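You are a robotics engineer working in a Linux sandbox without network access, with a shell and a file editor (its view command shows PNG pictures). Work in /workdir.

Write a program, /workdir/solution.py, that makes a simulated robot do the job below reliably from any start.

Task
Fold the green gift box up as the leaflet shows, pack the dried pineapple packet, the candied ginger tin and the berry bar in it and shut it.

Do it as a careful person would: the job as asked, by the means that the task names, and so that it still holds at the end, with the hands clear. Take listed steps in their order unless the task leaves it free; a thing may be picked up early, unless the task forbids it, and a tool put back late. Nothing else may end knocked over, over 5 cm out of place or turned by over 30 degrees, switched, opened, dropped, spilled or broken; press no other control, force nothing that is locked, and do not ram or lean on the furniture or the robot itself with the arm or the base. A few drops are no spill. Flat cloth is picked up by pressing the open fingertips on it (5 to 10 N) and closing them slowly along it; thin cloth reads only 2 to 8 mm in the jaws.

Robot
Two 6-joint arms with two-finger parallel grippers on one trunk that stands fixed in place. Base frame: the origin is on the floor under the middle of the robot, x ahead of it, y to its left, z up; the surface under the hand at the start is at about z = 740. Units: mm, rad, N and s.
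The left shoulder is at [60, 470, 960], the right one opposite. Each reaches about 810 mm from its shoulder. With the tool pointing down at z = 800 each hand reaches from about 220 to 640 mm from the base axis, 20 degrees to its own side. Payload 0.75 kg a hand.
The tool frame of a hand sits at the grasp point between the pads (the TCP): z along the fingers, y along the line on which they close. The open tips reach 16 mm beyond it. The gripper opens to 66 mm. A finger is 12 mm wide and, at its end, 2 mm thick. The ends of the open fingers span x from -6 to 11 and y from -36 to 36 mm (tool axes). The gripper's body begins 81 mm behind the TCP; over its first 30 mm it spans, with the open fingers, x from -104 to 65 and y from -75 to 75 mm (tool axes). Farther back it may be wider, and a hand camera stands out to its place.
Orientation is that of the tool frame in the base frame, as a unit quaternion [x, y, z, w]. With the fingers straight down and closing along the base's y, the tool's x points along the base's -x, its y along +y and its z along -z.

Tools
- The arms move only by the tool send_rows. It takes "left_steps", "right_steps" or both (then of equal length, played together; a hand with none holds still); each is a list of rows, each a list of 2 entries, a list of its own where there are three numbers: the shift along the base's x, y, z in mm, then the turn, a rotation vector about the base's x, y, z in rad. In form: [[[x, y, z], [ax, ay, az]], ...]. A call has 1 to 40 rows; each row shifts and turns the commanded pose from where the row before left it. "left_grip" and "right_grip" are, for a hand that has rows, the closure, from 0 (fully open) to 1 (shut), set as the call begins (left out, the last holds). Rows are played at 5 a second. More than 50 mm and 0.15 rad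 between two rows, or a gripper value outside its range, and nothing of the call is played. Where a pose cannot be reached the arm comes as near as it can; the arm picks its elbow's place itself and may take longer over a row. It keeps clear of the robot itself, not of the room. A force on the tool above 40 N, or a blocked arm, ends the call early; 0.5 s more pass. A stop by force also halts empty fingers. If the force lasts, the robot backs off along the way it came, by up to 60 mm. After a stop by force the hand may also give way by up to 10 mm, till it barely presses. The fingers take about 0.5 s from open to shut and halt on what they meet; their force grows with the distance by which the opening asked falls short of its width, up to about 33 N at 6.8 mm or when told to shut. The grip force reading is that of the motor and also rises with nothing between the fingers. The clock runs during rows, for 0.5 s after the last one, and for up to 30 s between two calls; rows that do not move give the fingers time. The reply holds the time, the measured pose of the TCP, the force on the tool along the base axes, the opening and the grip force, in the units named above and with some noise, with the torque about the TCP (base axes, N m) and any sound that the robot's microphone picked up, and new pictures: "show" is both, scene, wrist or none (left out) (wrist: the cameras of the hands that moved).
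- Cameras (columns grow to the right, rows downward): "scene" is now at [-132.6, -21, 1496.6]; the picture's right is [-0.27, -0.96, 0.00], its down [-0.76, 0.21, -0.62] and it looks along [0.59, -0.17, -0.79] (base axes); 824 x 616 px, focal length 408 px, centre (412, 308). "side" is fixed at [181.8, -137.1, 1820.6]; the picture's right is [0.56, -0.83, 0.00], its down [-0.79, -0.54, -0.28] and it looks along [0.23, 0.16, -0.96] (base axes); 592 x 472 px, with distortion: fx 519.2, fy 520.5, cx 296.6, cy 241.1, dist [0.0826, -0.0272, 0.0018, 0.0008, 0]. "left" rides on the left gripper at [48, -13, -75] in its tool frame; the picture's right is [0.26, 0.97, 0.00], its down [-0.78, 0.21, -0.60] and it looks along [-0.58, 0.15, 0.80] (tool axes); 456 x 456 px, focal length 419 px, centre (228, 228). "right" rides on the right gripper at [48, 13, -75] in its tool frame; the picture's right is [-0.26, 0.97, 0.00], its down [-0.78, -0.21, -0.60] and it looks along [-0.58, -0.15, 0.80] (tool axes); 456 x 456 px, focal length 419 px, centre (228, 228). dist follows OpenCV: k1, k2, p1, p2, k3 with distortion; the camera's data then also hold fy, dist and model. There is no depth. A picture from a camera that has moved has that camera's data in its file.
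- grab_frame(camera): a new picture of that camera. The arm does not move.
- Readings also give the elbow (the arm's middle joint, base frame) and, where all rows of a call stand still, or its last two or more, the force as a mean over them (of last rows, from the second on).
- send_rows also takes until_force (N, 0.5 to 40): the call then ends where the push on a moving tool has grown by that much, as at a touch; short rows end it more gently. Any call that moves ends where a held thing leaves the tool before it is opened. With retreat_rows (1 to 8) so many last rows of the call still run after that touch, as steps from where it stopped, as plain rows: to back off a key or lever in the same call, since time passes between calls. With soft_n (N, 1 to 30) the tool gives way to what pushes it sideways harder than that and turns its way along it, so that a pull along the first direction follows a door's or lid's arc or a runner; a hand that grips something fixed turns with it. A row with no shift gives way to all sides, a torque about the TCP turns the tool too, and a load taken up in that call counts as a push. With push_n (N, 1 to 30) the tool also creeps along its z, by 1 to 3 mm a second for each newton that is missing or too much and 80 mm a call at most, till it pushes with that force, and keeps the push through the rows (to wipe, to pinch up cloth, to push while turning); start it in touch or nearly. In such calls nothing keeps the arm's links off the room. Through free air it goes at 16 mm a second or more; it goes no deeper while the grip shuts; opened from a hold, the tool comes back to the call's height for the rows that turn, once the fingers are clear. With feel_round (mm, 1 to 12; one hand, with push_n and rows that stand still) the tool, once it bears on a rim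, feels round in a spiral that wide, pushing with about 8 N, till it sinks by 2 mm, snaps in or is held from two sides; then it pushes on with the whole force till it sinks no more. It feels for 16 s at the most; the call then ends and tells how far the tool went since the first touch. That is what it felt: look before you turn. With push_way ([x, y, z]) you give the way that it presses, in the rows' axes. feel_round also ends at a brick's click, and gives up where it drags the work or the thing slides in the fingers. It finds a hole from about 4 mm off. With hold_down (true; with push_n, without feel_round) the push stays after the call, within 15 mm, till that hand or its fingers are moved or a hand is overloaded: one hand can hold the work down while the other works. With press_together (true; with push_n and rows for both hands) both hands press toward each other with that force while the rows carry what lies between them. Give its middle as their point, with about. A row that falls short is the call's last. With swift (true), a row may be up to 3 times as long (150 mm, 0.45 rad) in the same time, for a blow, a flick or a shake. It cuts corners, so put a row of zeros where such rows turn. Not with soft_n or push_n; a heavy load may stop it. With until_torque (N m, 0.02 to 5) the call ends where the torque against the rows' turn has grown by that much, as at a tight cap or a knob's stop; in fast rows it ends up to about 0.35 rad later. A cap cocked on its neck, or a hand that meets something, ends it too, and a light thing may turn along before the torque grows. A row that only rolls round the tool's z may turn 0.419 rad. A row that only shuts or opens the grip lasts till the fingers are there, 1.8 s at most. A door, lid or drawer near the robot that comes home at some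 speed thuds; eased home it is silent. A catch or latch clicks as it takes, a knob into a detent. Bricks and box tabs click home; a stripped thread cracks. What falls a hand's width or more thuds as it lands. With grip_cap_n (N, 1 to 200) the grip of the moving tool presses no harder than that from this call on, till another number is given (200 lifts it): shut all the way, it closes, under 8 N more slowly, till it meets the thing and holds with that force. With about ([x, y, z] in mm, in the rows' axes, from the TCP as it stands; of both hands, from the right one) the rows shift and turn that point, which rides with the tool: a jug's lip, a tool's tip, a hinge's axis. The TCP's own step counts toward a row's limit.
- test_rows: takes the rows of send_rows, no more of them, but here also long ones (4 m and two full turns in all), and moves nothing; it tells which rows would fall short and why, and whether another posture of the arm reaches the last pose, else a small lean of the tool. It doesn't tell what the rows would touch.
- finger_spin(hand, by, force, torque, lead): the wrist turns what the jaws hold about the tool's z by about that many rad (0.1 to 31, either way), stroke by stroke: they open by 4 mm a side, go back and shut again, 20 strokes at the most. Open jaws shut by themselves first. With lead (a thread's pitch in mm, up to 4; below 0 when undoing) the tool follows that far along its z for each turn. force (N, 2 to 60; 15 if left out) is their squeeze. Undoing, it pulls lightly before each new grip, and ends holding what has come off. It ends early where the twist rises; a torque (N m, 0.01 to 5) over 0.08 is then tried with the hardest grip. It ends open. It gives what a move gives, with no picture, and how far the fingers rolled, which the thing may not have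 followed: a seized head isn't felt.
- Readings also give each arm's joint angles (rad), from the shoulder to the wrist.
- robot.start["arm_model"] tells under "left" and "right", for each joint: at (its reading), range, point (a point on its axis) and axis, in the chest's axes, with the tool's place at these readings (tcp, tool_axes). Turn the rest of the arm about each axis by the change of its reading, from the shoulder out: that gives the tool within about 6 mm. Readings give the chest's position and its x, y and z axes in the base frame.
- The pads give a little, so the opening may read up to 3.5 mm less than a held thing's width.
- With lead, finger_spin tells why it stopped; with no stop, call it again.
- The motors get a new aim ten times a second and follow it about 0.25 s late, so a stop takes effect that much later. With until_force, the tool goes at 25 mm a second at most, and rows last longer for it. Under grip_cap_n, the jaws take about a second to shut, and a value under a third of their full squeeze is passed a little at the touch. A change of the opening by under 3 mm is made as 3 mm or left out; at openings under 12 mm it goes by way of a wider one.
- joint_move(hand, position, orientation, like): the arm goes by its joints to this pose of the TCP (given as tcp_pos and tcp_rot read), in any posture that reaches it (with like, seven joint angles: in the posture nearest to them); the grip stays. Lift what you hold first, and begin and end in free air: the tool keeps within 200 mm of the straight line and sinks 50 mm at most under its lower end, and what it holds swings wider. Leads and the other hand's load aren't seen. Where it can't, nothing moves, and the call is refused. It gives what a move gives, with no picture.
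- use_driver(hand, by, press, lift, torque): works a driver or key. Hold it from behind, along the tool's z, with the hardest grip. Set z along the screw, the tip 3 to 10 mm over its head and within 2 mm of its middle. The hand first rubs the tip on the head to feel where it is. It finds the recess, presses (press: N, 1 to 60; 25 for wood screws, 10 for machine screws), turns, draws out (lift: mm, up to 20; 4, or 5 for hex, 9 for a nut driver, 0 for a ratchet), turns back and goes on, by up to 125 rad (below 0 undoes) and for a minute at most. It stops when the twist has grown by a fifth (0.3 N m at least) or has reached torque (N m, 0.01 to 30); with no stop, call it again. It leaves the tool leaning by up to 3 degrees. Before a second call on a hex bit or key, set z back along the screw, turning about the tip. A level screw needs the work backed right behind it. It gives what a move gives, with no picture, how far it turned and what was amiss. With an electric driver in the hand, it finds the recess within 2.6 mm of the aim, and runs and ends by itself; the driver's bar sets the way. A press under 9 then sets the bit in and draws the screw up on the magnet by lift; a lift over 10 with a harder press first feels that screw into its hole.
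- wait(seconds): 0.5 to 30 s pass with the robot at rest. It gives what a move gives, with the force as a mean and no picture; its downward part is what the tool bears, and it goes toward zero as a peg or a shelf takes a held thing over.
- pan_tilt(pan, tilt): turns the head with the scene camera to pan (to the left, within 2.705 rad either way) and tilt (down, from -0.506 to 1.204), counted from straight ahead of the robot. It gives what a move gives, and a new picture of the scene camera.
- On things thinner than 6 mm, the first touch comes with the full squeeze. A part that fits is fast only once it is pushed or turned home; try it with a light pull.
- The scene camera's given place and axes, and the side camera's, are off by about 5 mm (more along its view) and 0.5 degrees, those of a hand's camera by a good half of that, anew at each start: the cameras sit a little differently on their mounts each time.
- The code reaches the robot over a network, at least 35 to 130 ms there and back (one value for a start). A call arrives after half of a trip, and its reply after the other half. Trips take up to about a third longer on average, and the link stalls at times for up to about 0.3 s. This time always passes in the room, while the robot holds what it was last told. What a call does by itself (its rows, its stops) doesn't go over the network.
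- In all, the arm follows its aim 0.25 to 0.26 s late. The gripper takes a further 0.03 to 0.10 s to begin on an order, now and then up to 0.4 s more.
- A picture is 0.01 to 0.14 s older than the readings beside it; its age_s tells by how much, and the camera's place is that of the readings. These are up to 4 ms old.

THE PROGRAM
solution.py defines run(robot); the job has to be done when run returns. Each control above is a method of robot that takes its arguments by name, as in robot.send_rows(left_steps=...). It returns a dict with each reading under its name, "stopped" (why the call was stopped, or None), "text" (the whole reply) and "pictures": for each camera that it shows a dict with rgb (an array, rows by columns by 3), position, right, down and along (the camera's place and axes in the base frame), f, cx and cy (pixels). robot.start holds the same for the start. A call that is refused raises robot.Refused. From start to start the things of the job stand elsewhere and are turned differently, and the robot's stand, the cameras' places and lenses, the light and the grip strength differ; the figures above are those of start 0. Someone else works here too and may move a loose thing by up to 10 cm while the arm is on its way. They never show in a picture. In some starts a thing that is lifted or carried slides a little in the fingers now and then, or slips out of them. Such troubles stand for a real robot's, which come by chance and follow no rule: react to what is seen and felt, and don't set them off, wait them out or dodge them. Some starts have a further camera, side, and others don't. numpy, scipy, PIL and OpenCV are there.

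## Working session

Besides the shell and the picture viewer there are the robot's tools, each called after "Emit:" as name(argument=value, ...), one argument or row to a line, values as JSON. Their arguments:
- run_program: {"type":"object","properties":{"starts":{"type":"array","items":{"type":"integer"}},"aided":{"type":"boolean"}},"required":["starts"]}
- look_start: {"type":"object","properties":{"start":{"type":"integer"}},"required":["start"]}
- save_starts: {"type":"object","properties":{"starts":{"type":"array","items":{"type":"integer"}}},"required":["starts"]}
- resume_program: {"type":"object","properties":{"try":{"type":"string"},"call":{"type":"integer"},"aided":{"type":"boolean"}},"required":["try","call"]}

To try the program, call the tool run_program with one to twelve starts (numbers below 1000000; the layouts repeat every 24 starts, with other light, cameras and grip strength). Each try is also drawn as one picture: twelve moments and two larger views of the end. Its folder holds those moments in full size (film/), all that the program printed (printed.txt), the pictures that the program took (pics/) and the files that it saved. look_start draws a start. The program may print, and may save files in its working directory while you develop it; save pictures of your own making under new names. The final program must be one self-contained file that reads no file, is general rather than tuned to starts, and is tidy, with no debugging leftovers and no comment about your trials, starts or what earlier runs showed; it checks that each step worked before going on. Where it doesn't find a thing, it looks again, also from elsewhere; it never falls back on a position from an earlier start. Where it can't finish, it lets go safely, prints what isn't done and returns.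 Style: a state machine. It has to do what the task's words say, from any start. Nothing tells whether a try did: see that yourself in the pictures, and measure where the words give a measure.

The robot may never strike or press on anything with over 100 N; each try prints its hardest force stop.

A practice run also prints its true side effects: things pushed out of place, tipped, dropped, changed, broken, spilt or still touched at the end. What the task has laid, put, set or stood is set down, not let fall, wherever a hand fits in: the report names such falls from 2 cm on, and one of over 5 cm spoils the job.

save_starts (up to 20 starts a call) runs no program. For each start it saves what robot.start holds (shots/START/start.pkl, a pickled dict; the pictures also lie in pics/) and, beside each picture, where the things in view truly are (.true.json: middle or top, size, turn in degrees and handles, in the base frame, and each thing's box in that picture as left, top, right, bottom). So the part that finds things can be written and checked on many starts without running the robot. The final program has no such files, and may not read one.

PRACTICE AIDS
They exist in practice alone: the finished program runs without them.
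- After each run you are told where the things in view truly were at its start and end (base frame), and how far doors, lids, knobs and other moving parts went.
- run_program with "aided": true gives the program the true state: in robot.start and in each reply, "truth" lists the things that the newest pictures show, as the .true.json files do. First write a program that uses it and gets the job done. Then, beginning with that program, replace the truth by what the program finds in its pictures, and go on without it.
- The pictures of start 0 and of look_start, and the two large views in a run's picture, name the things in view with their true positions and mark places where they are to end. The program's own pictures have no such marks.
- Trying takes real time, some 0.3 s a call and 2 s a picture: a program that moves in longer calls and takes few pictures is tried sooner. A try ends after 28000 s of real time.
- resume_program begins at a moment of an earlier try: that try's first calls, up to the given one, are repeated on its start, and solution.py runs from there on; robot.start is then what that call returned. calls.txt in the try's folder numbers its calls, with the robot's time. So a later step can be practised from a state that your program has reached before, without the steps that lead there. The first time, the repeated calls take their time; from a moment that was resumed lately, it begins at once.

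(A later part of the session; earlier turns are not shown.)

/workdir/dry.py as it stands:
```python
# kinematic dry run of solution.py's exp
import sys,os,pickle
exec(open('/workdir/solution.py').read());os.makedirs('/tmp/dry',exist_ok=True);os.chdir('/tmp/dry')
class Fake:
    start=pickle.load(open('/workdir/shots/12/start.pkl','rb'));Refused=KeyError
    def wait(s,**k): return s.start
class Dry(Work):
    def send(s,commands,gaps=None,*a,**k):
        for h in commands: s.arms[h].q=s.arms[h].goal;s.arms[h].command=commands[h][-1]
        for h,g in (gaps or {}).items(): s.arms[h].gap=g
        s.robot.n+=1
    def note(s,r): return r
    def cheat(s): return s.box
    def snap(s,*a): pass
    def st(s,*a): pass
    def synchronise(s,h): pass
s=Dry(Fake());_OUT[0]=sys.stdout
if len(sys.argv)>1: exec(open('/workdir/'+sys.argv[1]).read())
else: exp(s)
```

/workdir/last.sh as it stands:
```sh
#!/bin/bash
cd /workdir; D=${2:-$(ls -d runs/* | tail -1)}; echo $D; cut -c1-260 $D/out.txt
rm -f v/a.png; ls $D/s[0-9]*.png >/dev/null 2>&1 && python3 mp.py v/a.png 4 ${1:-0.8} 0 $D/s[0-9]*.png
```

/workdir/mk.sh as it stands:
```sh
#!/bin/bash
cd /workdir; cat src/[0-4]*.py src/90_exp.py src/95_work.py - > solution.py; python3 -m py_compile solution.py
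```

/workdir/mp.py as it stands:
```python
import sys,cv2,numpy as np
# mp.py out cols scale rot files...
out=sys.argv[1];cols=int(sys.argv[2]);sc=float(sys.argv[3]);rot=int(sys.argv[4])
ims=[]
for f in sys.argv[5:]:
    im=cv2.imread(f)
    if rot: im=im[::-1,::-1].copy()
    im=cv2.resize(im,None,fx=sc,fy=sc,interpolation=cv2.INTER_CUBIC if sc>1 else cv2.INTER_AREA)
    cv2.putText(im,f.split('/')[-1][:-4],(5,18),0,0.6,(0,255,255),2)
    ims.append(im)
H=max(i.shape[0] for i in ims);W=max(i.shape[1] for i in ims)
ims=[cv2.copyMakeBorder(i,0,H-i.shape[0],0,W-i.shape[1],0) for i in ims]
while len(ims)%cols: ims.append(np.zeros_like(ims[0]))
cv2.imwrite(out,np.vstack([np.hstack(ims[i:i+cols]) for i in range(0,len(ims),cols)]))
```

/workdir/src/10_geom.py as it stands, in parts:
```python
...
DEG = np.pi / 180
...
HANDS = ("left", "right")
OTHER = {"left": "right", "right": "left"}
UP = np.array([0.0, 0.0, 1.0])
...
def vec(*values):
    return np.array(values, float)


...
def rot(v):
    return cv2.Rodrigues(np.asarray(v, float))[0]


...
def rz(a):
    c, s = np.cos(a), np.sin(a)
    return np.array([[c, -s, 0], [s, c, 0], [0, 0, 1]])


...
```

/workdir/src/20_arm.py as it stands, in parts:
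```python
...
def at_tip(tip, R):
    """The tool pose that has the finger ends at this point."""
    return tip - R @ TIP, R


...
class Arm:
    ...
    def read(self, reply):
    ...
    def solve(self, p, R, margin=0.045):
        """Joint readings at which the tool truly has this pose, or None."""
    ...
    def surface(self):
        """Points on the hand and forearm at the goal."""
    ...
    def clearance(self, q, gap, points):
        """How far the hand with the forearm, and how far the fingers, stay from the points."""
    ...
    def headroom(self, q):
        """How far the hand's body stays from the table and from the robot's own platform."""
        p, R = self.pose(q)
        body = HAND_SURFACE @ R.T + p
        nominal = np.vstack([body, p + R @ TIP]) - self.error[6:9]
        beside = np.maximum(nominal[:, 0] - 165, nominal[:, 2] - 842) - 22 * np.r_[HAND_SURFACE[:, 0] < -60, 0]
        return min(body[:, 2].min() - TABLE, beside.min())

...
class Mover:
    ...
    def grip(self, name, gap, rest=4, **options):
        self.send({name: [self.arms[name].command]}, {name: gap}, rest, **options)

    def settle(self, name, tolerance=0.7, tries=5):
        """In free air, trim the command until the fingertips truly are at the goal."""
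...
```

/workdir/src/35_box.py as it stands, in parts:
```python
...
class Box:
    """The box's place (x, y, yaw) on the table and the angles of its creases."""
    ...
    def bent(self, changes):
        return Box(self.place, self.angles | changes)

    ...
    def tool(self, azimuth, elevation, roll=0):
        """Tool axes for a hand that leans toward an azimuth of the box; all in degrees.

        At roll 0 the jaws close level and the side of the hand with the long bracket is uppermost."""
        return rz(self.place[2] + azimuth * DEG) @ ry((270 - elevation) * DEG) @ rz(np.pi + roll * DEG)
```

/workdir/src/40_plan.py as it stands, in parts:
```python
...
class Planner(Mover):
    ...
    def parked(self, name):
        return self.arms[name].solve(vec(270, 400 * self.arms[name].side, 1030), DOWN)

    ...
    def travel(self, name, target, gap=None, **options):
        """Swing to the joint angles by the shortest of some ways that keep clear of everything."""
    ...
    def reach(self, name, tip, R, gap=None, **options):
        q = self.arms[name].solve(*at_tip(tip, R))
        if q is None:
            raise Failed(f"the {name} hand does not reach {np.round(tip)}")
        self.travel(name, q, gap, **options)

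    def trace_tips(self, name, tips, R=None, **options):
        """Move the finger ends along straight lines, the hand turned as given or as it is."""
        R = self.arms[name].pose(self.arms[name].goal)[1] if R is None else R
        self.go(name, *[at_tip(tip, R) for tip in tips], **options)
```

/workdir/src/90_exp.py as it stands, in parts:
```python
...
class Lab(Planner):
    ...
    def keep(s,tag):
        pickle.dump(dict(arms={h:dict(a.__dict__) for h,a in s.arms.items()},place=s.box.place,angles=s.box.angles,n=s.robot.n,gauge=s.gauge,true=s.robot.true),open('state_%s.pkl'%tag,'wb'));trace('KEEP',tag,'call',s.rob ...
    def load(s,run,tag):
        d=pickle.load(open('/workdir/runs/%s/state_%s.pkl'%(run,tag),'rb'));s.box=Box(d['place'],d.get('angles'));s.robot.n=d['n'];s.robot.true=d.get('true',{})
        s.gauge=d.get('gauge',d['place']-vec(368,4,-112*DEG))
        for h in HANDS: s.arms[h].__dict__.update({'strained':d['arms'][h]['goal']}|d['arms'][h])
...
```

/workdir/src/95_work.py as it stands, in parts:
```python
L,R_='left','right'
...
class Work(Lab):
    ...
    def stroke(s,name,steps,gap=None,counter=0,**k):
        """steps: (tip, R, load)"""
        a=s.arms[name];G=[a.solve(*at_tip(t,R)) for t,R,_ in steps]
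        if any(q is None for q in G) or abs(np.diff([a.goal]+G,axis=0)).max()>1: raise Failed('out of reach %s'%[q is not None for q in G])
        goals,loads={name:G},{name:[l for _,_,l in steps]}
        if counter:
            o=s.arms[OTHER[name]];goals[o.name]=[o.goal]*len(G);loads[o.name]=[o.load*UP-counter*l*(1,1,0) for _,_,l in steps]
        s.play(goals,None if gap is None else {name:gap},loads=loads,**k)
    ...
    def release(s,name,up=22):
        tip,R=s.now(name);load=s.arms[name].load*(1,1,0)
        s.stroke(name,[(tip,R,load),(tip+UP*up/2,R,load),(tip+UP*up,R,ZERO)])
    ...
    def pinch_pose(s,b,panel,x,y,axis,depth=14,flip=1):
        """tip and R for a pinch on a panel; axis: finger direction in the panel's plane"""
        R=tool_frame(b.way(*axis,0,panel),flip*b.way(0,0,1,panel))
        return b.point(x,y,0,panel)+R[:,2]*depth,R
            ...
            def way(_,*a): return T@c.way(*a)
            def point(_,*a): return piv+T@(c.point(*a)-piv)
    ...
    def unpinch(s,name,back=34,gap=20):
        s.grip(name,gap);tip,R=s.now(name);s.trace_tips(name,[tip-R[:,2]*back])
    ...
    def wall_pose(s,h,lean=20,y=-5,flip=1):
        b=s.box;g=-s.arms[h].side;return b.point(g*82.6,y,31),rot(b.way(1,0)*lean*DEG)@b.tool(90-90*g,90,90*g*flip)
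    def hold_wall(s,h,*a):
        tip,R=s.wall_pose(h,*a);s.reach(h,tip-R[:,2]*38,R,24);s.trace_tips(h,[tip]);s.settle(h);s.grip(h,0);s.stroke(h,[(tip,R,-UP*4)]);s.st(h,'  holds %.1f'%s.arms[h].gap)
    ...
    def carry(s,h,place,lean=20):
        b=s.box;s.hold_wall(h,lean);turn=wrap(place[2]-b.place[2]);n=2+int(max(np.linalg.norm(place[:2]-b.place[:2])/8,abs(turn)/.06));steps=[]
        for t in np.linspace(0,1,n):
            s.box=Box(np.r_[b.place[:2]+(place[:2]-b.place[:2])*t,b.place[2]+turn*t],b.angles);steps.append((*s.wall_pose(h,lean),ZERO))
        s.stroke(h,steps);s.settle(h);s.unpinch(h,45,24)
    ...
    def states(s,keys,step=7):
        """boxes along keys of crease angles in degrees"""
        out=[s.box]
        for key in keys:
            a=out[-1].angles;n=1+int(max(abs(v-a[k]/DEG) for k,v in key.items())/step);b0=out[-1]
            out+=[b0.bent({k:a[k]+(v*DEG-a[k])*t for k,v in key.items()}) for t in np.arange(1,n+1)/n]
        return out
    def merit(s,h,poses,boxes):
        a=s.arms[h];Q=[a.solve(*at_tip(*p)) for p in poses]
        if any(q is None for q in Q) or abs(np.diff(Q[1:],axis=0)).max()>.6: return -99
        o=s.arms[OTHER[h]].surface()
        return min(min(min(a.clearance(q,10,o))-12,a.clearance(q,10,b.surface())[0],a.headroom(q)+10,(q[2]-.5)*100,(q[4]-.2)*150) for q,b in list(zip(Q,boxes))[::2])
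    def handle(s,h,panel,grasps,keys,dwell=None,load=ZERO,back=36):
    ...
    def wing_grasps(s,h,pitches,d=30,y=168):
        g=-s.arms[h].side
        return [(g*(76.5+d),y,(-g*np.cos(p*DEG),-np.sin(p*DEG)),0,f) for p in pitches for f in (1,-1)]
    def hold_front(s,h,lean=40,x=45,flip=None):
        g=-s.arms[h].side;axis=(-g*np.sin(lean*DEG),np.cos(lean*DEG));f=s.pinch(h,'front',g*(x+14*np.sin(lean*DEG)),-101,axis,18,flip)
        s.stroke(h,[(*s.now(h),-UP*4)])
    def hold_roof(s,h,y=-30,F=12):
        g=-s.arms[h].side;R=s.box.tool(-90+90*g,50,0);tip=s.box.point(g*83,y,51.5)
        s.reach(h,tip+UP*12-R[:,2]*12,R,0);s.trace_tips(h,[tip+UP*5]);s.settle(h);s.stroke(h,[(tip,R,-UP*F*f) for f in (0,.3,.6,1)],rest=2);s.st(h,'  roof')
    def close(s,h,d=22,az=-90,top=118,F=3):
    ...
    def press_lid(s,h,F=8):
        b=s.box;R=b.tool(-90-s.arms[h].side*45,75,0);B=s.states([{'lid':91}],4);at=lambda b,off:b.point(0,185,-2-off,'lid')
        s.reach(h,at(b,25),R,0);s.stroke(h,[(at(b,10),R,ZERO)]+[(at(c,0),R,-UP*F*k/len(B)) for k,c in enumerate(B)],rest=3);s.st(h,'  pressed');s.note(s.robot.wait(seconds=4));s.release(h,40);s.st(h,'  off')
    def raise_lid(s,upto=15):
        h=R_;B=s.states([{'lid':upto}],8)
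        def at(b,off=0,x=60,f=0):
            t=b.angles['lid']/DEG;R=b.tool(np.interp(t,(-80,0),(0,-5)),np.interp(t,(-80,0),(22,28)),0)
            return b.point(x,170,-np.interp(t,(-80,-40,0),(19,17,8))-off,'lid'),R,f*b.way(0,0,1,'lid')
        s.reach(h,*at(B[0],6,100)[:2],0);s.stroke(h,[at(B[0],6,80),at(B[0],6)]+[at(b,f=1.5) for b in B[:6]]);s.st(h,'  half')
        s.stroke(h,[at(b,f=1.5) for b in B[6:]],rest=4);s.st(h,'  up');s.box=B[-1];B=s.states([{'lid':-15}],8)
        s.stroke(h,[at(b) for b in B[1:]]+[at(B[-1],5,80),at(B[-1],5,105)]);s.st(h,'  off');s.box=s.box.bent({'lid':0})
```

Emit:
resume_program(
  try="063_start12",
  call=335,
  aided=true,
)

```text
start 12: the program ran to its end; ended at 886 s after 78 calls; force stops 0; side effects: giftbox right side is still touched; giftbox right inner is still touched; picture: runs/068_start12/film.png
truly, at the start (base frame, mm): green gift box middle [368.0, 4.0, 741.0], turned -112.0 degrees; dried pineapple packet middle [271.0, 241.0, 753.0], turned 171.0 degrees; green gift box inside top [371.0, 3.0, 742.0], turned -112.0 degrees; candied ginger tin middle [461.0, 250.0, 753.0], turned 5.0 degrees; berry bar middle [565.0, 259.0, 750.0], turned 122.0 degrees; lamp post middle [531.0, 348.0, 835.0], turned -90.0 degrees; lamp post middle [531.0, 402.0, 835.0], turned -90.0 degrees; green gift box right outer wall middle [326.0, -99.0, 741.0], turned to -0.0 degrees (shut 90.0, open 0.0); kale marker middle [415.0, 375.0, 775.0], turned -90.0 degrees; basil marker middle [465.0, 375.0, 775.0], turned -90.0 degrees; green gift box right wall top middle [316.0, -124.0, 741.0], turned to -0.0 degrees (shut 90.0, open 0.0); green gift box back wall middle [438.0, -24.0, 741.0], turned to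 -0.0 degrees (shut 90.0, open 0.0); green gift box right back ear middle [398.0, -121.0, 741.0], turned to 0.0 degrees (shut 90.0, open 0.0); green gift box front wall middle [297.0, 32.0, 741.0], turned to 0.0 degrees (shut 90.0, open 0.0); green gift box right front ear middle [259.0, -66.0, 741.0], turned to -0.0 degrees (shut 90.0, open 0.0); chard marker middle [365.0, 375.0, 775.0], turned -90.0 degrees
truly, at the end (base frame, mm): green gift box middle [383.0, -16.0, 741.0], turned -89.0 degrees; dried pineapple packet middle [271.0, 241.0, 753.0], turned 171.0 degrees; green gift box inside top [387.0, -16.0, 742.0], turned -89.0 degrees; candied ginger tin middle [461.0, 250.0, 753.0], turned 5.0 degrees; berry bar middle [565.0, 259.0, 750.0], turned 122.0 degrees; green gift box right wall top middle [385.0, -99.0, 791.0], turned to 89.3 degrees (shut 90.0, open 0.0); green gift box right inner wall middle [385.0, -97.0, 767.0], turned to 91.3 degrees (shut 90.0, open 0.0); green gift box right outer wall middle [385.0, -101.0, 766.0], turned to 90.3 degrees (shut 90.0, open 0.0); green gift box left lid wing middle [422.0, 64.0, 845.0], turned to 85.8 degrees (shut 90.0, open 0.0); green gift box right lid wing middle [426.0, -94.0, 845.0], turned to 85.8 degrees (shut 90.0, open 0.0); green gift box tuck flap middle [457.0, -14.0, 910.0], turned to -11.2 degrees (shut 90.0, open 0.0); green gift box front wall middle [333.0, -17.0, 766.0], turned to 90.3 degrees (shut 90.0, open 0.0); green gift box back wall middle [434.0, -15.0, 766.0], turned to 90.5 degrees (shut 90.0, open 0.0); green gift box lid middle [442.0, -14.0, 840.0], turned to -9.7 degrees (shut 90.0, open 0.0); green gift box left wall top middle [381.0, 68.0, 791.0], turned to 93.4 degrees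 (shut 90.0, open 0.0); green gift box left inner wall middle [381.0, 65.0, 766.0], turned to 85.7 degrees (shut 90.0, open 0.0)
truly, parts that move: green gift box right outer wall turns from 90 (shut) to 0 (open) degrees: -0 at the start, -0 to 90.3 on the way, 90.3 at the end; green gift box right wall top turns from 90 (shut) to 0 (open) degrees: -0 at the start, -0 to 90.3 on the way, 89.3 at the end; green gift box back wall turns from 90 (shut) to 0 (open) degrees: -0 at the start, -0 to 91 on the way, 90.5 at the end; green gift box right back ear turns from 90 (shut) to 0 (open) degrees: 0 at the start, 0 to 0 on the way, 0 at the end; green gift box front wall turns from 90 (shut) to 0 (open) degrees: 0 at the start, 0 to 90.6 on the way, 90.3 at the end; green gift box right front ear turns from 90 (shut) to 0 (open) degrees: -0 at the start, -0 to -0 on the way, -0 at the end; green gift box left wall top turns from 90 (shut) to 0 (open) degrees: 94.4 at the start, 93.4 to 94.7 on the way, 93.4 at the end; green gift box left inner wall turns from 90 (shut) to 0 (open) degrees: 84.7 at the start, 84.7 to 86.9 on the way, 85.7 at the end
```

```bash
cd /workdir && ./last.sh | sed 's/ [lr][FB]E=[0-9]*//g; s/ [lr][OTI]=[0-9]*//g'
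```

```text
runs/068_start12
CHEAT [369.77 -11.79] -89 F=91 B=90 Lid=-83 rW=63
  holds 5.6 l [-82.6  -5.   31.8] is [-83.6  -4.   31.9] F [ 2.  1. 10.] n 343 B=90 F=91 Lid=-83 ~365,-22,741/-89/0
CHEAT [394.77  -5.79] -90 F=91 B=90 Lid=-83 rW=63
  holds 5.6 l [-82.6   0.   31.7] is [-84.8   0.   31.5] F [-1. -0.  7.] n 360 B=90 F=91 Lid=-83 rW=63 ~389,-15,741/-89/0
  half r [ 60.  111.1  87.7] is [ 58.4 114.3  87.7] F [-1.  3. -3.] n 362 B=90 F=90 Lid=-44 rW=63 ~389,-15,743/-89/1
  up r [ 60.   39.9 119.8] is [ 58.7  41.  117.4] F [-1.  3. -3.] n 363 B=91 F=90 Lid=17 rW=63 ~389,-15,743/-89/1
  off r [105.   83.6 113.7] is [103.5  87.7 113.2] F [-2.  3. -4.] n 364 B=91 F=90 Lid=-10 rW=63 ~389,-15,741/-89/0
CHEAT [394.77  -4.79] -89 F=90 B=91 Lid=-10 rW=63
KEEP lidup call 366
  holder clear [40.72 47.42]
  grasp right wing [104.5 172.   -0.   -1.    0.   -1. ] merit 21.2
  pinch right wing flip -1 gap 0.8 B=91 F=90 Lid=-10 rW=63 ~390,-15,741/-89/0
  {'lid': 0} r [ 89.2  24.2 121.8] is [ 92.2  22.9 120.9] F [-4.  5. -0.] n 375 B=91 F=90 rW=62 ~388,-16,741/-90/0
  {'right wing': 158} r [ 50.5  38.6 122. ] is [ 54.5  42.1 122.5] F [ 8. -3.  1.] n 376 B=90 F=90 Lid=-8 Tk=-19 rW=148 ~386,-15,741/-91/0
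  {'right wing': 92} r [ 75.5  21.1 121.8] is [ 78.5  19.4 121.5] F [-5.  3.  1.] n 378 B=90 F=90 Lid=-2 Tk=-9 rW=90 ~387,-15,741/-91/0
  off r [ 75.5  20.7 157.8] is [ 76.5  20.8 156.6] F [ 0.  0. -2.] n 380 B=90 F=90 Lid=-10 Tk=-9 rW=86 ~387,-15,741/-91/0
CHEAT [392.77  -4.79] -91 F=90 B=90 Lid=-10 Tk=-9 rW=86
KEEP rw call 382
CHEAT [392.77  -4.79] -90 F=90 B=90 Lid=-10 Tk=-9 rW=86
  holds 5.6 r [82.6 -0.  31.8] is [83.9 -1.  31.6] F [-1.  1.  8.] n 395 B=90 F=90 Lid=-10 Tk=-9 rW=86 ~386,-15,741/-90/0
  holder clear [15.15 25.35]
  grasp left wing [-104.5  172.     0.    -1.     0.    -1. ] merit 14.24
  pinch left wing flip -1 gap 0.8 B=90 F=90 Lid=-10 Tk=-9 rW=86 ~386,-15,741/-90/0
  {'lid': 0} l [-104.5   50.1  122.2] is [-104.5   46.9  124.5] F [ 7.  5. -1.] n 404 B=91 F=90 Tk=-9 rW=86 ~384,-15,741/-89/0
  {'left wing': 158} l [-50.5  39.1 122.1] is [-55.   41.6 125.2] F [-7. -4.  3.] n 405 B=90 F=90 Lid=-8 Tk=-21 lW=147 rW=86 ~383,-16,741/-89/0
  {'left wing': 92} l [-75.5  21.6 121.9] is [-76.7  21.5 125.4] F [6. 5. 1.] n 407 B=90 F=90 Lid=-3 Tk=-11 lW=90 rW=86 ~383,-16,741/-89/0
  off l [-75.5  21.2 157.9] is [-78.6  20.  159.1] F [ 0.  1. -1.] n 409 B=90 F=90 Lid=-10 Tk=-11 lW=86 rW=86 ~383,-16,741/-89/0
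CHEAT [388.77  -5.79] -89 F=90 B=90 Lid=-10 Tk=-11 lW=86 rW=86
KEEP lw call 411
FAIL Failed('no grasp') [('exp', 1125), ('handle', 1083)]
```

```bash
cd /workdir && cat > t4.py <<'E'
s.load('068_start12','lw');a0=s.box.angles
for a in s.arms.values(): a.error[:]=0
def best(h,panel,grasps,keys,back=36):
    B=s.states(keys,12);out=[]
    for g in grasps:
        P=[s.pinch_pose(b,panel,*g) for b in B];R=P[0][1];Re=P[-1][1]
        out.append(s.merit(h,[(P[0][0]-R[:,2]*(max(g[3],16)+12),R)]+P+[(P[-1][0]-Re[:,2]*back,Re)],[B[0]]+B+[B[-1]]))
    o=s.arms[OTHER[h]];k=int(np.argmax(out))
    return round(out[k]),k,int(min(min(o.clearance(o.goal,0,b.surface(['lid','tuck','left wing','right wing']))) for b in B[::2]))
for cx in (345,360,375,390):
  for lean,y,f in ((30,0,-1),(35,0,1),(45,8,1)):
    s.box=Box((cx,0,-90*DEG),a0|{'left wing':0});o=s.arms[R_];o.goal=o.solve(*at_tip(*s.wall_pose(R_,lean,y,f)));o.gap=5
    w=best(L,'left wing',s.wing_grasps(L,(80,90),d=31,y=170),[{'lid':0},{'left wing':158},{'left wing':92}]);s.box=s.box.bent(a0)
    t=[best(L,'tuck',[(-45,245,(a,-1),18,f) for a in (.3,.5,.7) for f in (1,-1)],k) for k in ([{'lid':-10,'tuck':30},{'lid':-80,'tuck':125},{'lid':-20,'tuck':70}],[{'lid':-10,'tuck':30},{'lid':-95,'tuck':125},{'lid':-35,'tuck':70}])]
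    print(cx,lean,f,'head',int(o.headroom(o.goal)),'wing',w,'tuck',t)
E
python3 dry.py t4.py
```

```text
345 30 -1 head -6 wing (20, 3, 12) tuck [(0, 1, 16), (8, 0, 16)]
345 35 1 head 56 wing (20, 3, 20) tuck [(0, 1, 18), (8, 0, 23)]
345 45 1 head 41 wing (20, 3, 23) tuck [(0, 1, 30), (8, 0, 30)]
360 30 -1 head 8 wing (20, 3, 12) tuck [(-99, 0, 16), (9, 3, 16)]
360 35 1 head 68 wing (20, 3, 20) tuck [(-99, 0, 18), (9, 3, 23)]
360 45 1 head 48 wing (20, 3, 23) tuck [(-99, 0, 30), (9, 3, 30)]
375 30 -1 head 23 wing (20, 3, 12) tuck [(-99, 0, 16), (12, 2, 16)]
375 35 1 head 73 wing (20, 3, 20) tuck [(-99, 0, 18), (12, 2, 23)]
375 45 1 head 54 wing (20, 3, 23) tuck [(-99, 0, 30), (12, 2, 30)]
390 30 -1 head 38 wing (20, 3, 12) tuck [(-99, 0, 16), (-99, 0, 16)]
390 35 1 head 73 wing (20, 3, 20) tuck [(-99, 0, 18), (-99, 0, 23)]
390 45 1 head 54 wing (20, 3, 23) tuck [(-99, 0, 30), (-99, 0, 30)]
```

```bash
cd /workdir && python3 - <<'E'
t=open('t4.py').read().split('for cx in')[0]
t+='''
for cx in (355,370,385):
  for cy in (20,45,70):
    s.box=Box((cx,cy,-90*DEG),a0|{'left wing':0});o=s.arms[R_];o.goal=o.solve(*at_tip(*s.wall_pose(R_,45,8,1)));o.gap=5
    w=best(L,'left wing',s.wing_grasps(L,(80,90),d=31,y=170),[{'lid':0},{'left wing':158},{'left wing':92}]);s.box=s.box.bent(a0)
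    t=[best(L,'tuck',[(-42,245,(a,-1),18,f) for a in (0,.15,.3) for f in (1,-1)],k) for k in ([{'lid':-10,'tuck':30},{'lid':-80,'tuck':125},{'lid':-20,'tuck':70}],[{'lid':-10,'tuck':30},{'lid':-70,'tuck':125},{'lid':-15,'tuck':70}])]
    print(cx,cy,'head',int(o.headroom(o.goal)),'wing',w,'tuck',t)
'''
open('t4.py','w').write(t)
E
python3 dry.py t4.py
```

```text
355 20 head 48 wing (20, 3, 23) tuck [(5, 5, 30), (5, 5, 30)]
355 45 head 48 wing (20, 3, 23) tuck [(10, 5, 30), (10, 5, 30)]
355 70 head 48 wing (20, 3, 23) tuck [(10, 5, 30), (10, 5, 30)]
370 20 head 54 wing (20, 3, 23) tuck [(-99, 0, 30), (-99, 0, 30)]
370 45 head 54 wing (20, 3, 23) tuck [(10, 5, 30), (10, 5, 30)]
370 70 head 54 wing (20, 3, 23) tuck [(10, 5, 30), (10, 5, 30)]
385 20 head 54 wing (20, 3, 23) tuck [(-99, 0, 30), (-99, 0, 30)]
385 45 head 54 wing (20, 3, 23) tuck [(-99, 0, 30), (-99, 0, 30)]
385 70 head 54 wing (20, 3, 23) tuck [(10, 5, 30), (10, 5, 30)]
```

```bash
cd /workdir && ./mk.sh <<'E'
def exp(s):
    s.load('063_start12','tray');b=s.cheat();s.carry(L,vec(368,38,-90*DEG));s.travel(L,s.parked(L));s.cheat()
    s.hold_wall(L,45,8,1);s.raise_lid(14);s.cheat();s.keep('lidup')
    s.handle(R_,'right wing',s.wing_grasps(R_,(60,70,80,90),d=31,y=170),[{'lid':0},{'right wing':158},'dwell',{'right wing':92}]);s.cheat();s.keep('rw')
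    s.unpinch(L,45,24);s.travel(L,s.parked(L));s.travel(R_,s.parked(R_));s.cheat();s.hold_wall(R_,45,8,1)
    s.handle(L,'left wing',s.wing_grasps(L,(60,70,80,90),d=31,y=170),[{'lid':0},{'left wing':158},'dwell',{'left wing':92}]);s.cheat();s.keep('lw')
    s.handle(L,'tuck',[(-42,245,(a,-1),18,f) for a in (0,.15,.3,.5) for f in (1,-1)],[{'lid':-10,'tuck':30},{'lid':-72,'tuck':125},'dwell',{'lid':-45,'tuck':85},{'lid':-15,'tuck':70}]);s.cheat();s.snap('a');s.keep('tuck')
    s.unpinch(R_,45,24);s.cheat();s.travel(L,s.parked(L));s.hold_roof(R_);s.close(L);s.cheat();s.snap('d');s.release(R_);s.travel(R_,s.parked(R_));s.press_lid(L)
    for h in HANDS: s.travel(h,s.parked(h))
    s.cheat();s.snap('e')
E
python3 dry.py 2>&1 | grep -v pinch
```

```text
KEEP lidup call 351
  holder clear [34.54 41.85]
  grasp right wing [107.5 170.   -0.   -1.    0.    1. ] merit 19.2
KEEP rw call 360
  holder clear [27.09 23.19]
  grasp left wing [-107.5  170.     0.    -1.     0.    -1. ] merit 19.2
KEEP lw call 377
  holder clear [25.16 23.19]
  grasp tuck [-42.  245.    0.3  -1.   18.   -1. ] merit 10.34
   NEAR 382 left {'box': 0}
KEEP tuck call 387
   NEAR 401 left {'fixed': 10}
```

Emit:
resume_program(
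  try="063_start12",
  call=335,
  aided=true,
)

```text
start 12: the program ran to its end; ended at 984 s after 139 calls; force stops 0; side effects: none; picture: runs/069_start12/film.png
truly, at the start (base frame, mm): green gift box middle [368.0, 4.0, 741.0], turned -112.0 degrees; dried pineapple packet middle [271.0, 241.0, 753.0], turned 171.0 degrees; green gift box inside top [371.0, 3.0, 742.0], turned -112.0 degrees; candied ginger tin middle [461.0, 250.0, 753.0], turned 5.0 degrees; berry bar middle [565.0, 259.0, 750.0], turned 122.0 degrees; lamp post middle [531.0, 348.0, 835.0], turned -90.0 degrees; lamp post middle [531.0, 402.0, 835.0], turned -90.0 degrees; green gift box right outer wall middle [326.0, -99.0, 741.0], turned to -0.0 degrees (shut 90.0, open 0.0); kale marker middle [415.0, 375.0, 775.0], turned -90.0 degrees; basil marker middle [465.0, 375.0, 775.0], turned -90.0 degrees; green gift box right wall top middle [316.0, -124.0, 741.0], turned to -0.0 degrees (shut 90.0, open 0.0); green gift box back wall middle [438.0, -24.0, 741.0], turned to -0.0 degrees (shut 90.0, open 0.0); green gift box right back ear middle [398.0, -121.0, 741.0], turned to 0.0 degrees (shut 90.0, open 0.0); green gift box front wall middle [297.0, 32.0, 741.0], turned to 0.0 degrees (shut 90.0, open 0.0); green gift box right front ear middle [259.0, -66.0, 741.0], turned to -0.0 degrees (shut 90.0, open 0.0); chard marker middle [365.0, 375.0, 775.0], turned -90.0 degrees
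truly, at the end (base frame, mm): green gift box middle [277.0, 24.0, 741.0], turned -85.0 degrees; dried pineapple packet middle [271.0, 241.0, 753.0], turned 171.0 degrees; green gift box inside top [281.0, 24.0, 742.0], turned -85.0 degrees; candied ginger tin middle [461.0, 250.0, 753.0], turned 5.0 degrees; berry bar middle [565.0, 259.0, 750.0], turned 122.0 degrees; level float middle [275.0, 415.0, 781.0], turned -90.0 degrees; chard marker middle [365.0, 375.0, 775.0], turned -90.0 degrees; filler cap middle [280.0, 340.0, 749.0], turned -90.0 degrees; kale marker middle [415.0, 375.0, 775.0], turned -90.0 degrees; vent cap middle [420.0, -425.0, 750.0], turned -90.0 degrees; basil marker middle [465.0, 375.0, 775.0], turned -90.0 degrees; lamp post middle [531.0, 402.0, 835.0], turned -90.0 degrees; lamp post middle [531.0, 348.0, 835.0], turned -90.0 degrees; drying tray middle [322.0, -590.0, 756.0], turned -90.0 degrees; green gift box left lid wing middle [281.0, 104.0, 831.0], turned to 85.5 degrees (shut 90.0, open 0.0); parts holder middle [450.0, 375.0, 758.0], turned -90.0 degrees
truly, parts that move: green gift box right outer wall turns from 90 (shut) to 0 (open) degrees: -0 at the start, -0 to 89.5 on the way, 89.5 at the end; green gift box right wall top turns from 90 (shut) to 0 (open) degrees: -0 at the start, -0 to 90.9 on the way, 89.6 at the end; green gift box back wall turns from 90 (shut) to 0 (open) degrees: -0 at the start, -0 to 91.5 on the way, 91 at the end; green gift box right back ear turns from 90 (shut) to 0 (open) degrees: 0 at the start, 0 to 0 on the way, 0 at the end; green gift box front wall turns from 90 (shut) to 0 (open) degrees: 0 at the start, 0 to 90.6 on the way, 90.3 at the end; green gift box right front ear turns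 from 90 (shut) to 0 (open) degrees: -0 at the start, -0 to -0 on the way, -0 at the end; green gift box left wall top turns from 90 (shut) to 0 (open) degrees: 94.4 at the start, 93.5 to 95 on the way, 94 at the end; green gift box left inner wall turns from 90 (shut) to 0 (open) degrees: 84.7 at the start, 84.7 to 86.9 on the way, 85.2 at the end
```

```bash
cd /workdir && ./last.sh | sed 's/ [lr][FB]E=[0-9]*//g; s/ [lr][OTI]=[0-9]*//g; s/ [FB]=9[01]//g' | tail -n +5
```

```text
  holds 5.6 l [-82.6   8.   31.7] is [-82.9   7.7  31.6] F [2. 1. 9.] n 363 Lid=-83 rW=63 ~362,26,741/-89/0
  half r [ 60.  111.4  87.3] is [ 57.5 114.8  86.6] F [-1.  3. -3.] n 365 Lid=-44 rW=63 ~362,26,744/-88/2
  up r [ 60.   41.1 120. ] is [ 57.1  43.7 117.1] F [-2.  4. -2.] n 366 Lid=15 rW=63 ~362,26,744/-88/2
  off r [105.   83.6 113.7] is [102.   88.8 113.4] F [-3.  2. -2.] n 367 Lid=-11 rW=63 ~362,26,743/-88/1
CHEAT [367.77  36.21] -88 Lid=-11 rW=63
KEEP lidup call 369
  holder clear [32.34 40.42]
  grasp right wing [107.5 170.   -0.   -1.    0.    1. ] merit 19.2
  pinch right wing flip 1 gap 0.8 Lid=-12 rW=62 ~361,27,742/-89/1
  {'lid': 0} r [ 90.6  21.5 119.8] is [ 91.3  20.9 118.3] F [-5.  4.  1.] n 378 rW=61 ~361,27,741/-89/0
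  {'right wing': 158} r [ 47.8  37.5 120. ] is [ 50.5  38.8 119.7] F [ 7. -4.  0.] n 379 Lid=-7 Tk=-21 rW=147 ~358,27,741/-90/0
  {'right wing': 92} r [ 75.4  18.2 119.8] is [ 77.2  17.7 119.3] F [-5.  3. -1.] n 381 Lid=-4 Tk=-11 rW=89 ~358,28,741/-90/0
  off r [ 75.4  17.7 155.8] is [ 76.6  18.5 155.3] F [-1. -0. -2.] n 383 Lid=-12 Tk=-11 rW=86 ~358,28,741/-90/0
CHEAT [363.77  38.21] -90 Lid=-12 Tk=-11 rW=86
KEEP rw call 385
CHEAT [364.77  38.21] -90 Lid=-12 Tk=-11 rW=86
  holds 5.6 r [82.6  8.  31.7] is [82.7  8.1 31.8] F [-2.  0. 11.] n 398 Lid=-12 Tk=-11 rW=86 ~359,29,741/-90/0
  holder clear [26.94 22.92]
  grasp left wing [-107.5  170.     0.    -1.     0.    -1. ] merit 19.99
  pinch left wing flip -1 gap 0.8 Lid=-11 Tk=-11 rW=86 ~359,29,741/-90/0
  {'lid': 0} l [-107.5   49.9  120.1] is [-107.9   50.3  118.9] F [ 5.  4. -2.] n 404 Tk=-11 rW=86 ~358,29,741/-90/0
  {'left wing': 158} l [-47.8  37.7 120. ] is [-52.7  41.6 120.1] F [-9. -4.  2.] n 405 Lid=-8 Tk=-20 lW=146 rW=86 ~356,27,741/-88/0
  {'left wing': 92} l [-75.4  18.4 119.8] is [-76.4  21.3 120.2] F [4. 4. 0.] n 407 Lid=-4 Tk=-11 lW=91 rW=86 ~357,27,741/-88/0
  off l [-75.4  18.  155.8] is [-75.6  18.6 155.1] F [ 0.  1. -2.] n 409 Lid=-11 Tk=-11 lW=85 rW=86 ~357,27,741/-89/0
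CHEAT [362.77  37.21] -89 Lid=-11 Tk=-11 lW=85 rW=86
KEEP lw call 411
  holder clear [24.38 30.64]
  grasp tuck [-42.  245.    0.3  -1.   18.   -1. ] merit 6.6
  pinch tuck flip -1 gap 0.8 Lid=-10 Tk=-12 lW=85 rW=86 ~358,27,741/-89/0
  {'lid': -10, 'tuck': 30} l [-36.8  57.7 174.8] is [-38.1  51.3 175.6] F [3. 2. 1.] n 420 Lid=-4 Tk=23 lW=85 rW=86 ~358,27,741/-90/0
   NEAR 421 left {'box': 0}
  {'lid': -72, 'tuck': 125} l [-36.8 122.9  98.9] is [-41.6 118.7 102. ] F [4. 3. 3.] n 421 B=92 Lid=-71 Tk=122 lW=85 rW=86 ~354,29,741/-88/0
  {'lid': -45, 'tuck': 85} l [-36.8 102.7 142.8] is [-41.   97.  144.3] F [ 1.  2. -1.] n 423 B=92 Lid=-45 Tk=84 lW=85 rW=86 ~353,30,741/-88/0
  {'lid': -15, 'tuck': 70} l [-36.8  53.3 163. ] is [-41.2  46.9 163.1] F [5. 2. 2.] n 424 Lid=-14 Tk=68 lW=85 rW=86 ~353,30,741/-88/0
  off l [-47.2  24.9 182.6] is [-54.1  18.4 177.9] F [ 2.  2. -2.] n 426 Lid=-14 Tk=68 lW=85 rW=86 ~354,30,741/-88/0
CHEAT [359.77  40.21] -88 Lid=-14 Tk=68 lW=85 rW=86
KEEP tuck call 430
CHEAT [359.77  40.21] -89 Lid=-14 Tk=68 lW=85 rW=86
  roof r [ 83.  -30.   52.3] is [ 86.6 -31.5  51.6] F [ 2. -1. 20.] n 443 Lid=-14 Tk=68 lW=85 rW=86 ~354,30,745/-89/3
  {'lid': 25, 'tuck': 100} l [ -0.  -12.8 129.5] is [ -1.8 -12.8 132.6] F [ 0. -1.  4.] n 452 B=87 Lid=43 Tk=86 lW=86 rW=86 ~355,30,748/-89/5
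  {'lid': 50, 'tuck': 118} l [ -0.  -33.6  92.8] is [ -4.9 -28.5  93.6] F [-4. -3.  3.] n 453 B=87 Lid=68 Tk=74 lW=88 rW=88 ~365,25,745/-95/3
  {'lid': 62, 'tuck': 118} l [ -0.  -40.4  74.6] is [ -5.  -34.   76.7] F [-1. -2.  2.] n 454 B=88 Lid=78 Tk=73 lW=88 rW=88 ~366,24,745/-96/3
   NEAR 455 left {'fixed': 4}
  {'lid': 72, 'tuck': 118} l [  0.  -43.   58.6] is [ -4.4 -36.8  60. ] F [-0. -1.  3.] n 455 Lid=83 Tk=65 lW=88 rW=88 ~368,23,741/-97/0
   NEAR 458 left {'fixed': 4}
  off l [-10.5 -65.4  83.3] is [-12.6 -66.8  82.3] F [ 3.  1. -1.] n 458 Lid=23 Tk=67 lW=86
CHEAT [373.77  33.21] -97 Lid=23 Tk=67 lW=86 rW=88
   NEAR 466 left {'box': 0}
  pressed l [ -0.  -33.3  51.7] is [ -5.7 -35.3  48.6] F [-2. -1.  8.] n 466 Lid=35 Tk=67 lW=86 ~277,24,741/-85/0
   NEAR 468 left {'box': 0}
  off l [ -0.  -33.3  91.7] is [ -0.1 -31.9  91.6] F [ 0.  1. -2.] n 468 Lid=23 Tk=67 lW=86 ~277,24,741/-85/0
CHEAT [282.77  34.21] -85 Lid=23 Tk=67 lW=86 rW=88
```

View /workdir/v/a.png

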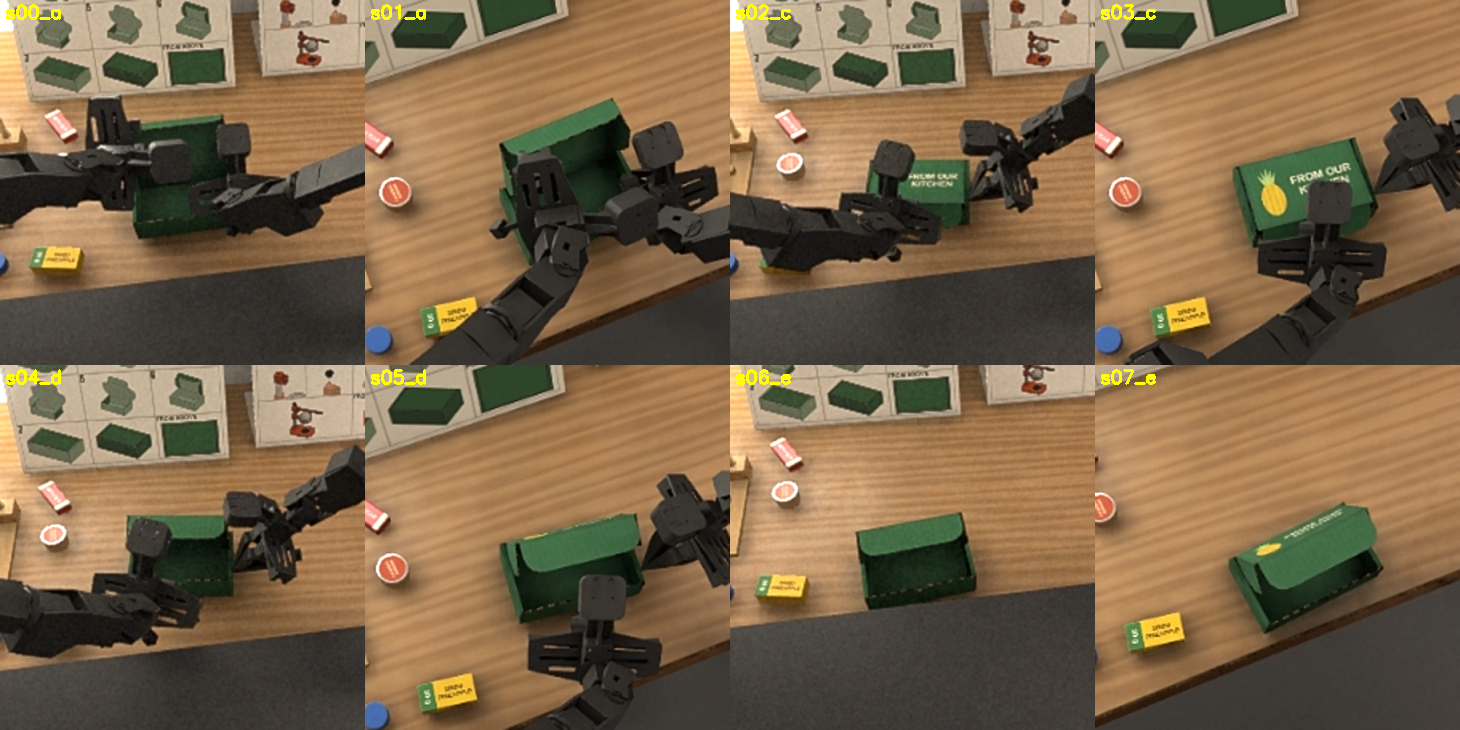

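```bash
cd /workdir && python3 - <<'E'
p='src/95_work.py';t=open(p).read()
a=t.index("    def hold_front");b=t.index("    def raise_lid")
t=t[:a]+'''    def hold_roof(s,h,y=5,F=16,gap=7,el=45):
        g=-s.arms[h].side;b=s.box;R=b.tool(90-90*g,el,90*g);tip=b.point(g*86,y,51)+R[:,2]*gap/2;load=-UP*F+b.way(-g,0)*F*.22
        s.reach(h,tip-R[:,2]*22,R,gap);s.trace_tips(h,[tip-R[:,2]*6]);s.settle(h);s.stroke(h,[(tip,R,load*f) for f in (0,.3,.6,1)],rest=2);s.st(h,'  roof')
    def close(s,h,d=26,gap=38,top=116,F=2.5,x=15):
        g=-s.arms[h].side;b=s.box
        def hand(el,gp,tip,which):
            R=rot(b.way(1,0)*(90-el)*DEG)@b.tool(90-90*g,78,0)@rz(np.pi*flip);front=R[:,1]*np.sign(R[:,1]@b.way(0,-1));return tip-which*front*gp/2,R
        flip=1
        def at(c,off=0,f=0):
            l,t=c.angles['lid']/DEG,c.angles['tuck']/DEG;el=min(180-l-np.arcsin(d*np.sin(t*DEG)/gap)/DEG,np.interp(l,(-10,40),(70,90)))
            return *hand(el,gap,c.point(x,200.7+d,-1-off,'tuck'),1),f*c.way(0,0,1,'tuck')
        t0=b.angles['tuck']/DEG
        s.reach(h,*at(b,16)[:2],gap);s.stroke(h,[at(b,8)]);s.settle(h);s.stroke(h,[at(b,3),at(b)])
        for k,f in (({'lid':25,'tuck':t0},.5),({'lid':45,'tuck':t0+10},1),({'lid':50,'tuck':95},F*.7),({'lid':52,'tuck':top},F),({'lid':62,'tuck':top},F),({'lid':71,'tuck':top},F)):
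            B=s.states([k],5);s.stroke(h,[at(c,0,f) for c in B[1:]]);s.box=B[-1];s.st(h,'  %s'%k)
        s.snap('c');s.grip(h,62);s.st(h,'  open')
        for k,f in ((73,2),(82,3),(92,5)):
            B=s.states([{'lid':k}],4);s.stroke(h,[(*hand(np.interp(c.angles['lid']/DEG,(71,90),(72,80)),62,c.point(x,170,-1,'lid'),-1),-f*UP) for c in B[1:]],rest=2);s.box=B[-1];s.st(h,'  lid %d'%k)
        s.note(s.robot.wait(seconds=4));s.release(h,50);s.st(h,'  off')
'''+t[b:]
open(p,'w').write(t)
E
./mk.sh <<'E'
def exp(s):
    s.load('069_start12','tuck')
    s.unpinch(R_,45,24);s.cheat();s.travel(L,s.parked(L));s.hold_roof(R_);s.close(L);s.cheat();s.release(R_)
    for h in HANDS: s.travel(h,s.parked(h))
    s.note(s.robot.wait(seconds=20));s.cheat();s.snap('e')
E
python3 dry.py 2>&1 | grep -v pinch
```

```text
(no output)
```

Emit:
resume_program(
  try="069_start12",
  call=430,
  aided=true,
)

```text
start 12: the program ran to its end; ended at 999 s after 45 calls; force stops 0; side effects: none; picture: runs/070_start12/film.png
truly, at the start (base frame, mm): green gift box middle [368.0, 4.0, 741.0], turned -112.0 degrees; dried pineapple packet middle [271.0, 241.0, 753.0], turned 171.0 degrees; green gift box inside top [371.0, 3.0, 742.0], turned -112.0 degrees; candied ginger tin middle [461.0, 250.0, 753.0], turned 5.0 degrees; berry bar middle [565.0, 259.0, 750.0], turned 122.0 degrees; lamp post middle [531.0, 348.0, 835.0], turned -90.0 degrees; lamp post middle [531.0, 402.0, 835.0], turned -90.0 degrees; green gift box right outer wall middle [326.0, -99.0, 741.0], turned to -0.0 degrees (shut 90.0, open 0.0); kale marker middle [415.0, 375.0, 775.0], turned -90.0 degrees; basil marker middle [465.0, 375.0, 775.0], turned -90.0 degrees; green gift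 box right wall top middle [316.0, -124.0, 741.0], turned to -0.0 degrees (shut 90.0, open 0.0); green gift box back wall middle [438.0, -24.0, 741.0], turned to -0.0 degrees (shut 90.0, open 0.0); green gift box right back ear middle [398.0, -121.0, 741.0], turned to 0.0 degrees (shut 90.0, open 0.0); green gift box front wall middle [297.0, 32.0, 741.0], turned to 0.0 degrees (shut 90.0, open 0.0); green gift box right front ear middle [259.0, -66.0, 741.0], turned to -0.0 degrees (shut 90.0, open 0.0); chard marker middle [365.0, 375.0, 775.0], turned -90.0 degrees
truly, at the end (base frame, mm): dried pineapple packet middle [271.0, 241.0, 753.0], turned 171.0 degrees; candied ginger tin middle [461.0, 250.0, 753.0], turned 5.0 degrees; berry bar middle [565.0, 259.0, 750.0], turned 122.0 degrees; level float middle [275.0, 415.0, 781.0], turned -90.0 degrees; chard marker middle [365.0, 375.0, 775.0], turned -90.0 degrees; filler cap middle [280.0, 340.0, 749.0], turned -90.0 degrees; kale marker middle [415.0, 375.0, 775.0], turned -90.0 degrees; vent cap middle [420.0, -425.0, 750.0], turned -90.0 degrees; basil marker middle [465.0, 375.0, 775.0], turned -90.0 degrees; lamp post middle [531.0, 402.0, 835.0], turned -90.0 degrees; lamp post middle [531.0, 348.0, 835.0], turned -90.0 degrees; drying tray middle [322.0, -590.0, 756.0], turned -90.0 degrees; parts holder middle [450.0, 375.0, 758.0], turned -90.0 degrees; green gift box left wall top middle [350.0, 119.0, 791.0], turned to 93.9 degrees (shut 90.0, open 0.0); green gift box left outer wall middle [350.0, 121.0, 766.0], turned to 89.5 degrees (shut 90.0, open 0.0); green gift box left lid wing middle [349.0, 113.0, 771.0], turned to 88.8 degrees (shut 90.0, open 0.0)
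truly, parts that move: green gift box right outer wall turns from 90 (shut) to 0 (open) degrees: -0 at the start, -0 to 90.4 on the way, 89.6 at the end; green gift box right wall top turns from 90 (shut) to 0 (open) degrees: -0 at the start, -0 to 97 on the way, 95.7 at the end; green gift box back wall turns from 90 (shut) to 0 (open) degrees: -0 at the start, -0 to 91.5 on the way, 88.9 at the end; green gift box right back ear turns from 90 (shut) to 0 (open) degrees: 0 at the start, 0 to 0 on the way, 0 at the end; green gift box front wall turns from 90 (shut) to 0 (open) degrees: 0 at the start, 0 to 90.6 on the way, 89.4 at the end; green gift box right front ear turns from 90 (shut) to 0 (open) degrees: -0 at the start, -0 to -0 on the way, -0 at the end; green gift box left wall top turns from 90 (shut) to 0 (open) degrees: 94.4 at the start, 93.5 to 95.3 on the way, 93.9 at the end; green gift box left inner wall turns from 90 (shut) to 0 (open) degrees: 84.7 at the start, 84.7 to 86.9 on the way, 85.3 at the end
```

```bash
cd /workdir && ./last.sh | sed 's/ [lr][FB]E=[0-9]*//g; s/ [lr][OTI]=[0-9]*//g; s/ [FB]=9[01]//g'
```

```text
runs/070_start12
CHEAT [359.77  40.21] -89 Lid=-14 Tk=68 lW=85 rW=86
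  roof r [83.5  5.  49.3] is [87.2  3.5 46.7] F [-0.  3. 17.] n 443 Lid=-14 Tk=68 lW=85 rW=86 ~354,30,744/-89/2
  {'lid': 25, 'tuck': 67.7} l [ 15.   -0.9 142.1] is [ 12.2  -0.  140.1] F [ 0. -0.  1.] n 452 Lid=24 Tk=78 lW=85 rW=86 ~353,30,742/-88/1
  {'lid': 45, 'tuck': 77.7} l [ 15.  -24.9 106.9] is [ 11.4 -23.1 106.1] F [ 1. -0.  2.] n 453 Lid=45 Tk=84 lW=87 rW=87 ~352,30,741/-88/0
  {'lid': 50, 'tuck': 95} l [ 15.  -23.9  94. ] is [ 10.8 -20.7  94.5] F [4. 0. 0.] n 454 Lid=50 Tk=100 lW=87 rW=87 ~352,30,741/-88/0
  {'lid': 52, 'tuck': 116} l [ 15.  -16.5  86. ] is [ 10.8 -12.8  85.7] F [-4. -4.  2.] n 455 Lid=54 Tk=123 lW=88 rW=87 ~353,30,741/-89/0
  {'lid': 62, 'tuck': 116} l [ 15.  -21.5  73.9] is [ 10.  -15.4  75. ] F [5. 1. 0.] n 456 B=89 Lid=63 Tk=124 lW=88 rW=87 ~353,30,741/-89/0
  {'lid': 71, 'tuck': 116} l [ 15.  -24.1  62.5] is [ 10.2 -18.5  65.1] F [ 3. -1.  0.] n 457 B=89 Lid=71 Tk=124 lW=88 rW=88 ~353,30,741/-89/0
  open l [ 15.  -24.1  62.5] is [ 10.1 -18.8  65.2] F [ 4.  1. -2.] n 460 Lid=66 Tk=104 lW=88 ~353,30,741/-89/0
  lid 73 l [ 15.  -45.6  62.3] is [  7.  -43.   60.3] F [ 4.  2. -1.] n 461 F=89 Lid=73 Tk=102 lW=88 ~352,30,741/-89/0
  lid 82 l [ 15.  -48.4  53.7] is [  6.9 -48.5  51.3] F [-3.  0.  1.] n 462 F=89 Lid=83 Tk=96 lW=88 ~352,30,741/-89/0
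  lid 92 l [ 15.  -49.4  43.6] is [  7.8 -48.4  44.1] F [-8. -4. 11.] n 463 F=89 Lid=92 Tk=88 lW=89 ~352,30,741/-89/0
  off l [ 15.  -49.4  93.6] is [ 11.7 -48.6  91.5] F [ 1. -0. -2.] n 465 F=89 Lid=92 Tk=88 lW=89 ~352,29,741/-89/0
CHEAT [357.77  39.21] -89 F=89 B=89 Lid=92 Tk=88 lW=89 rW=88
CHEAT [357.77  39.21] -89 F=89 B=89 Lid=92 Tk=88 lW=89 rW=88
```

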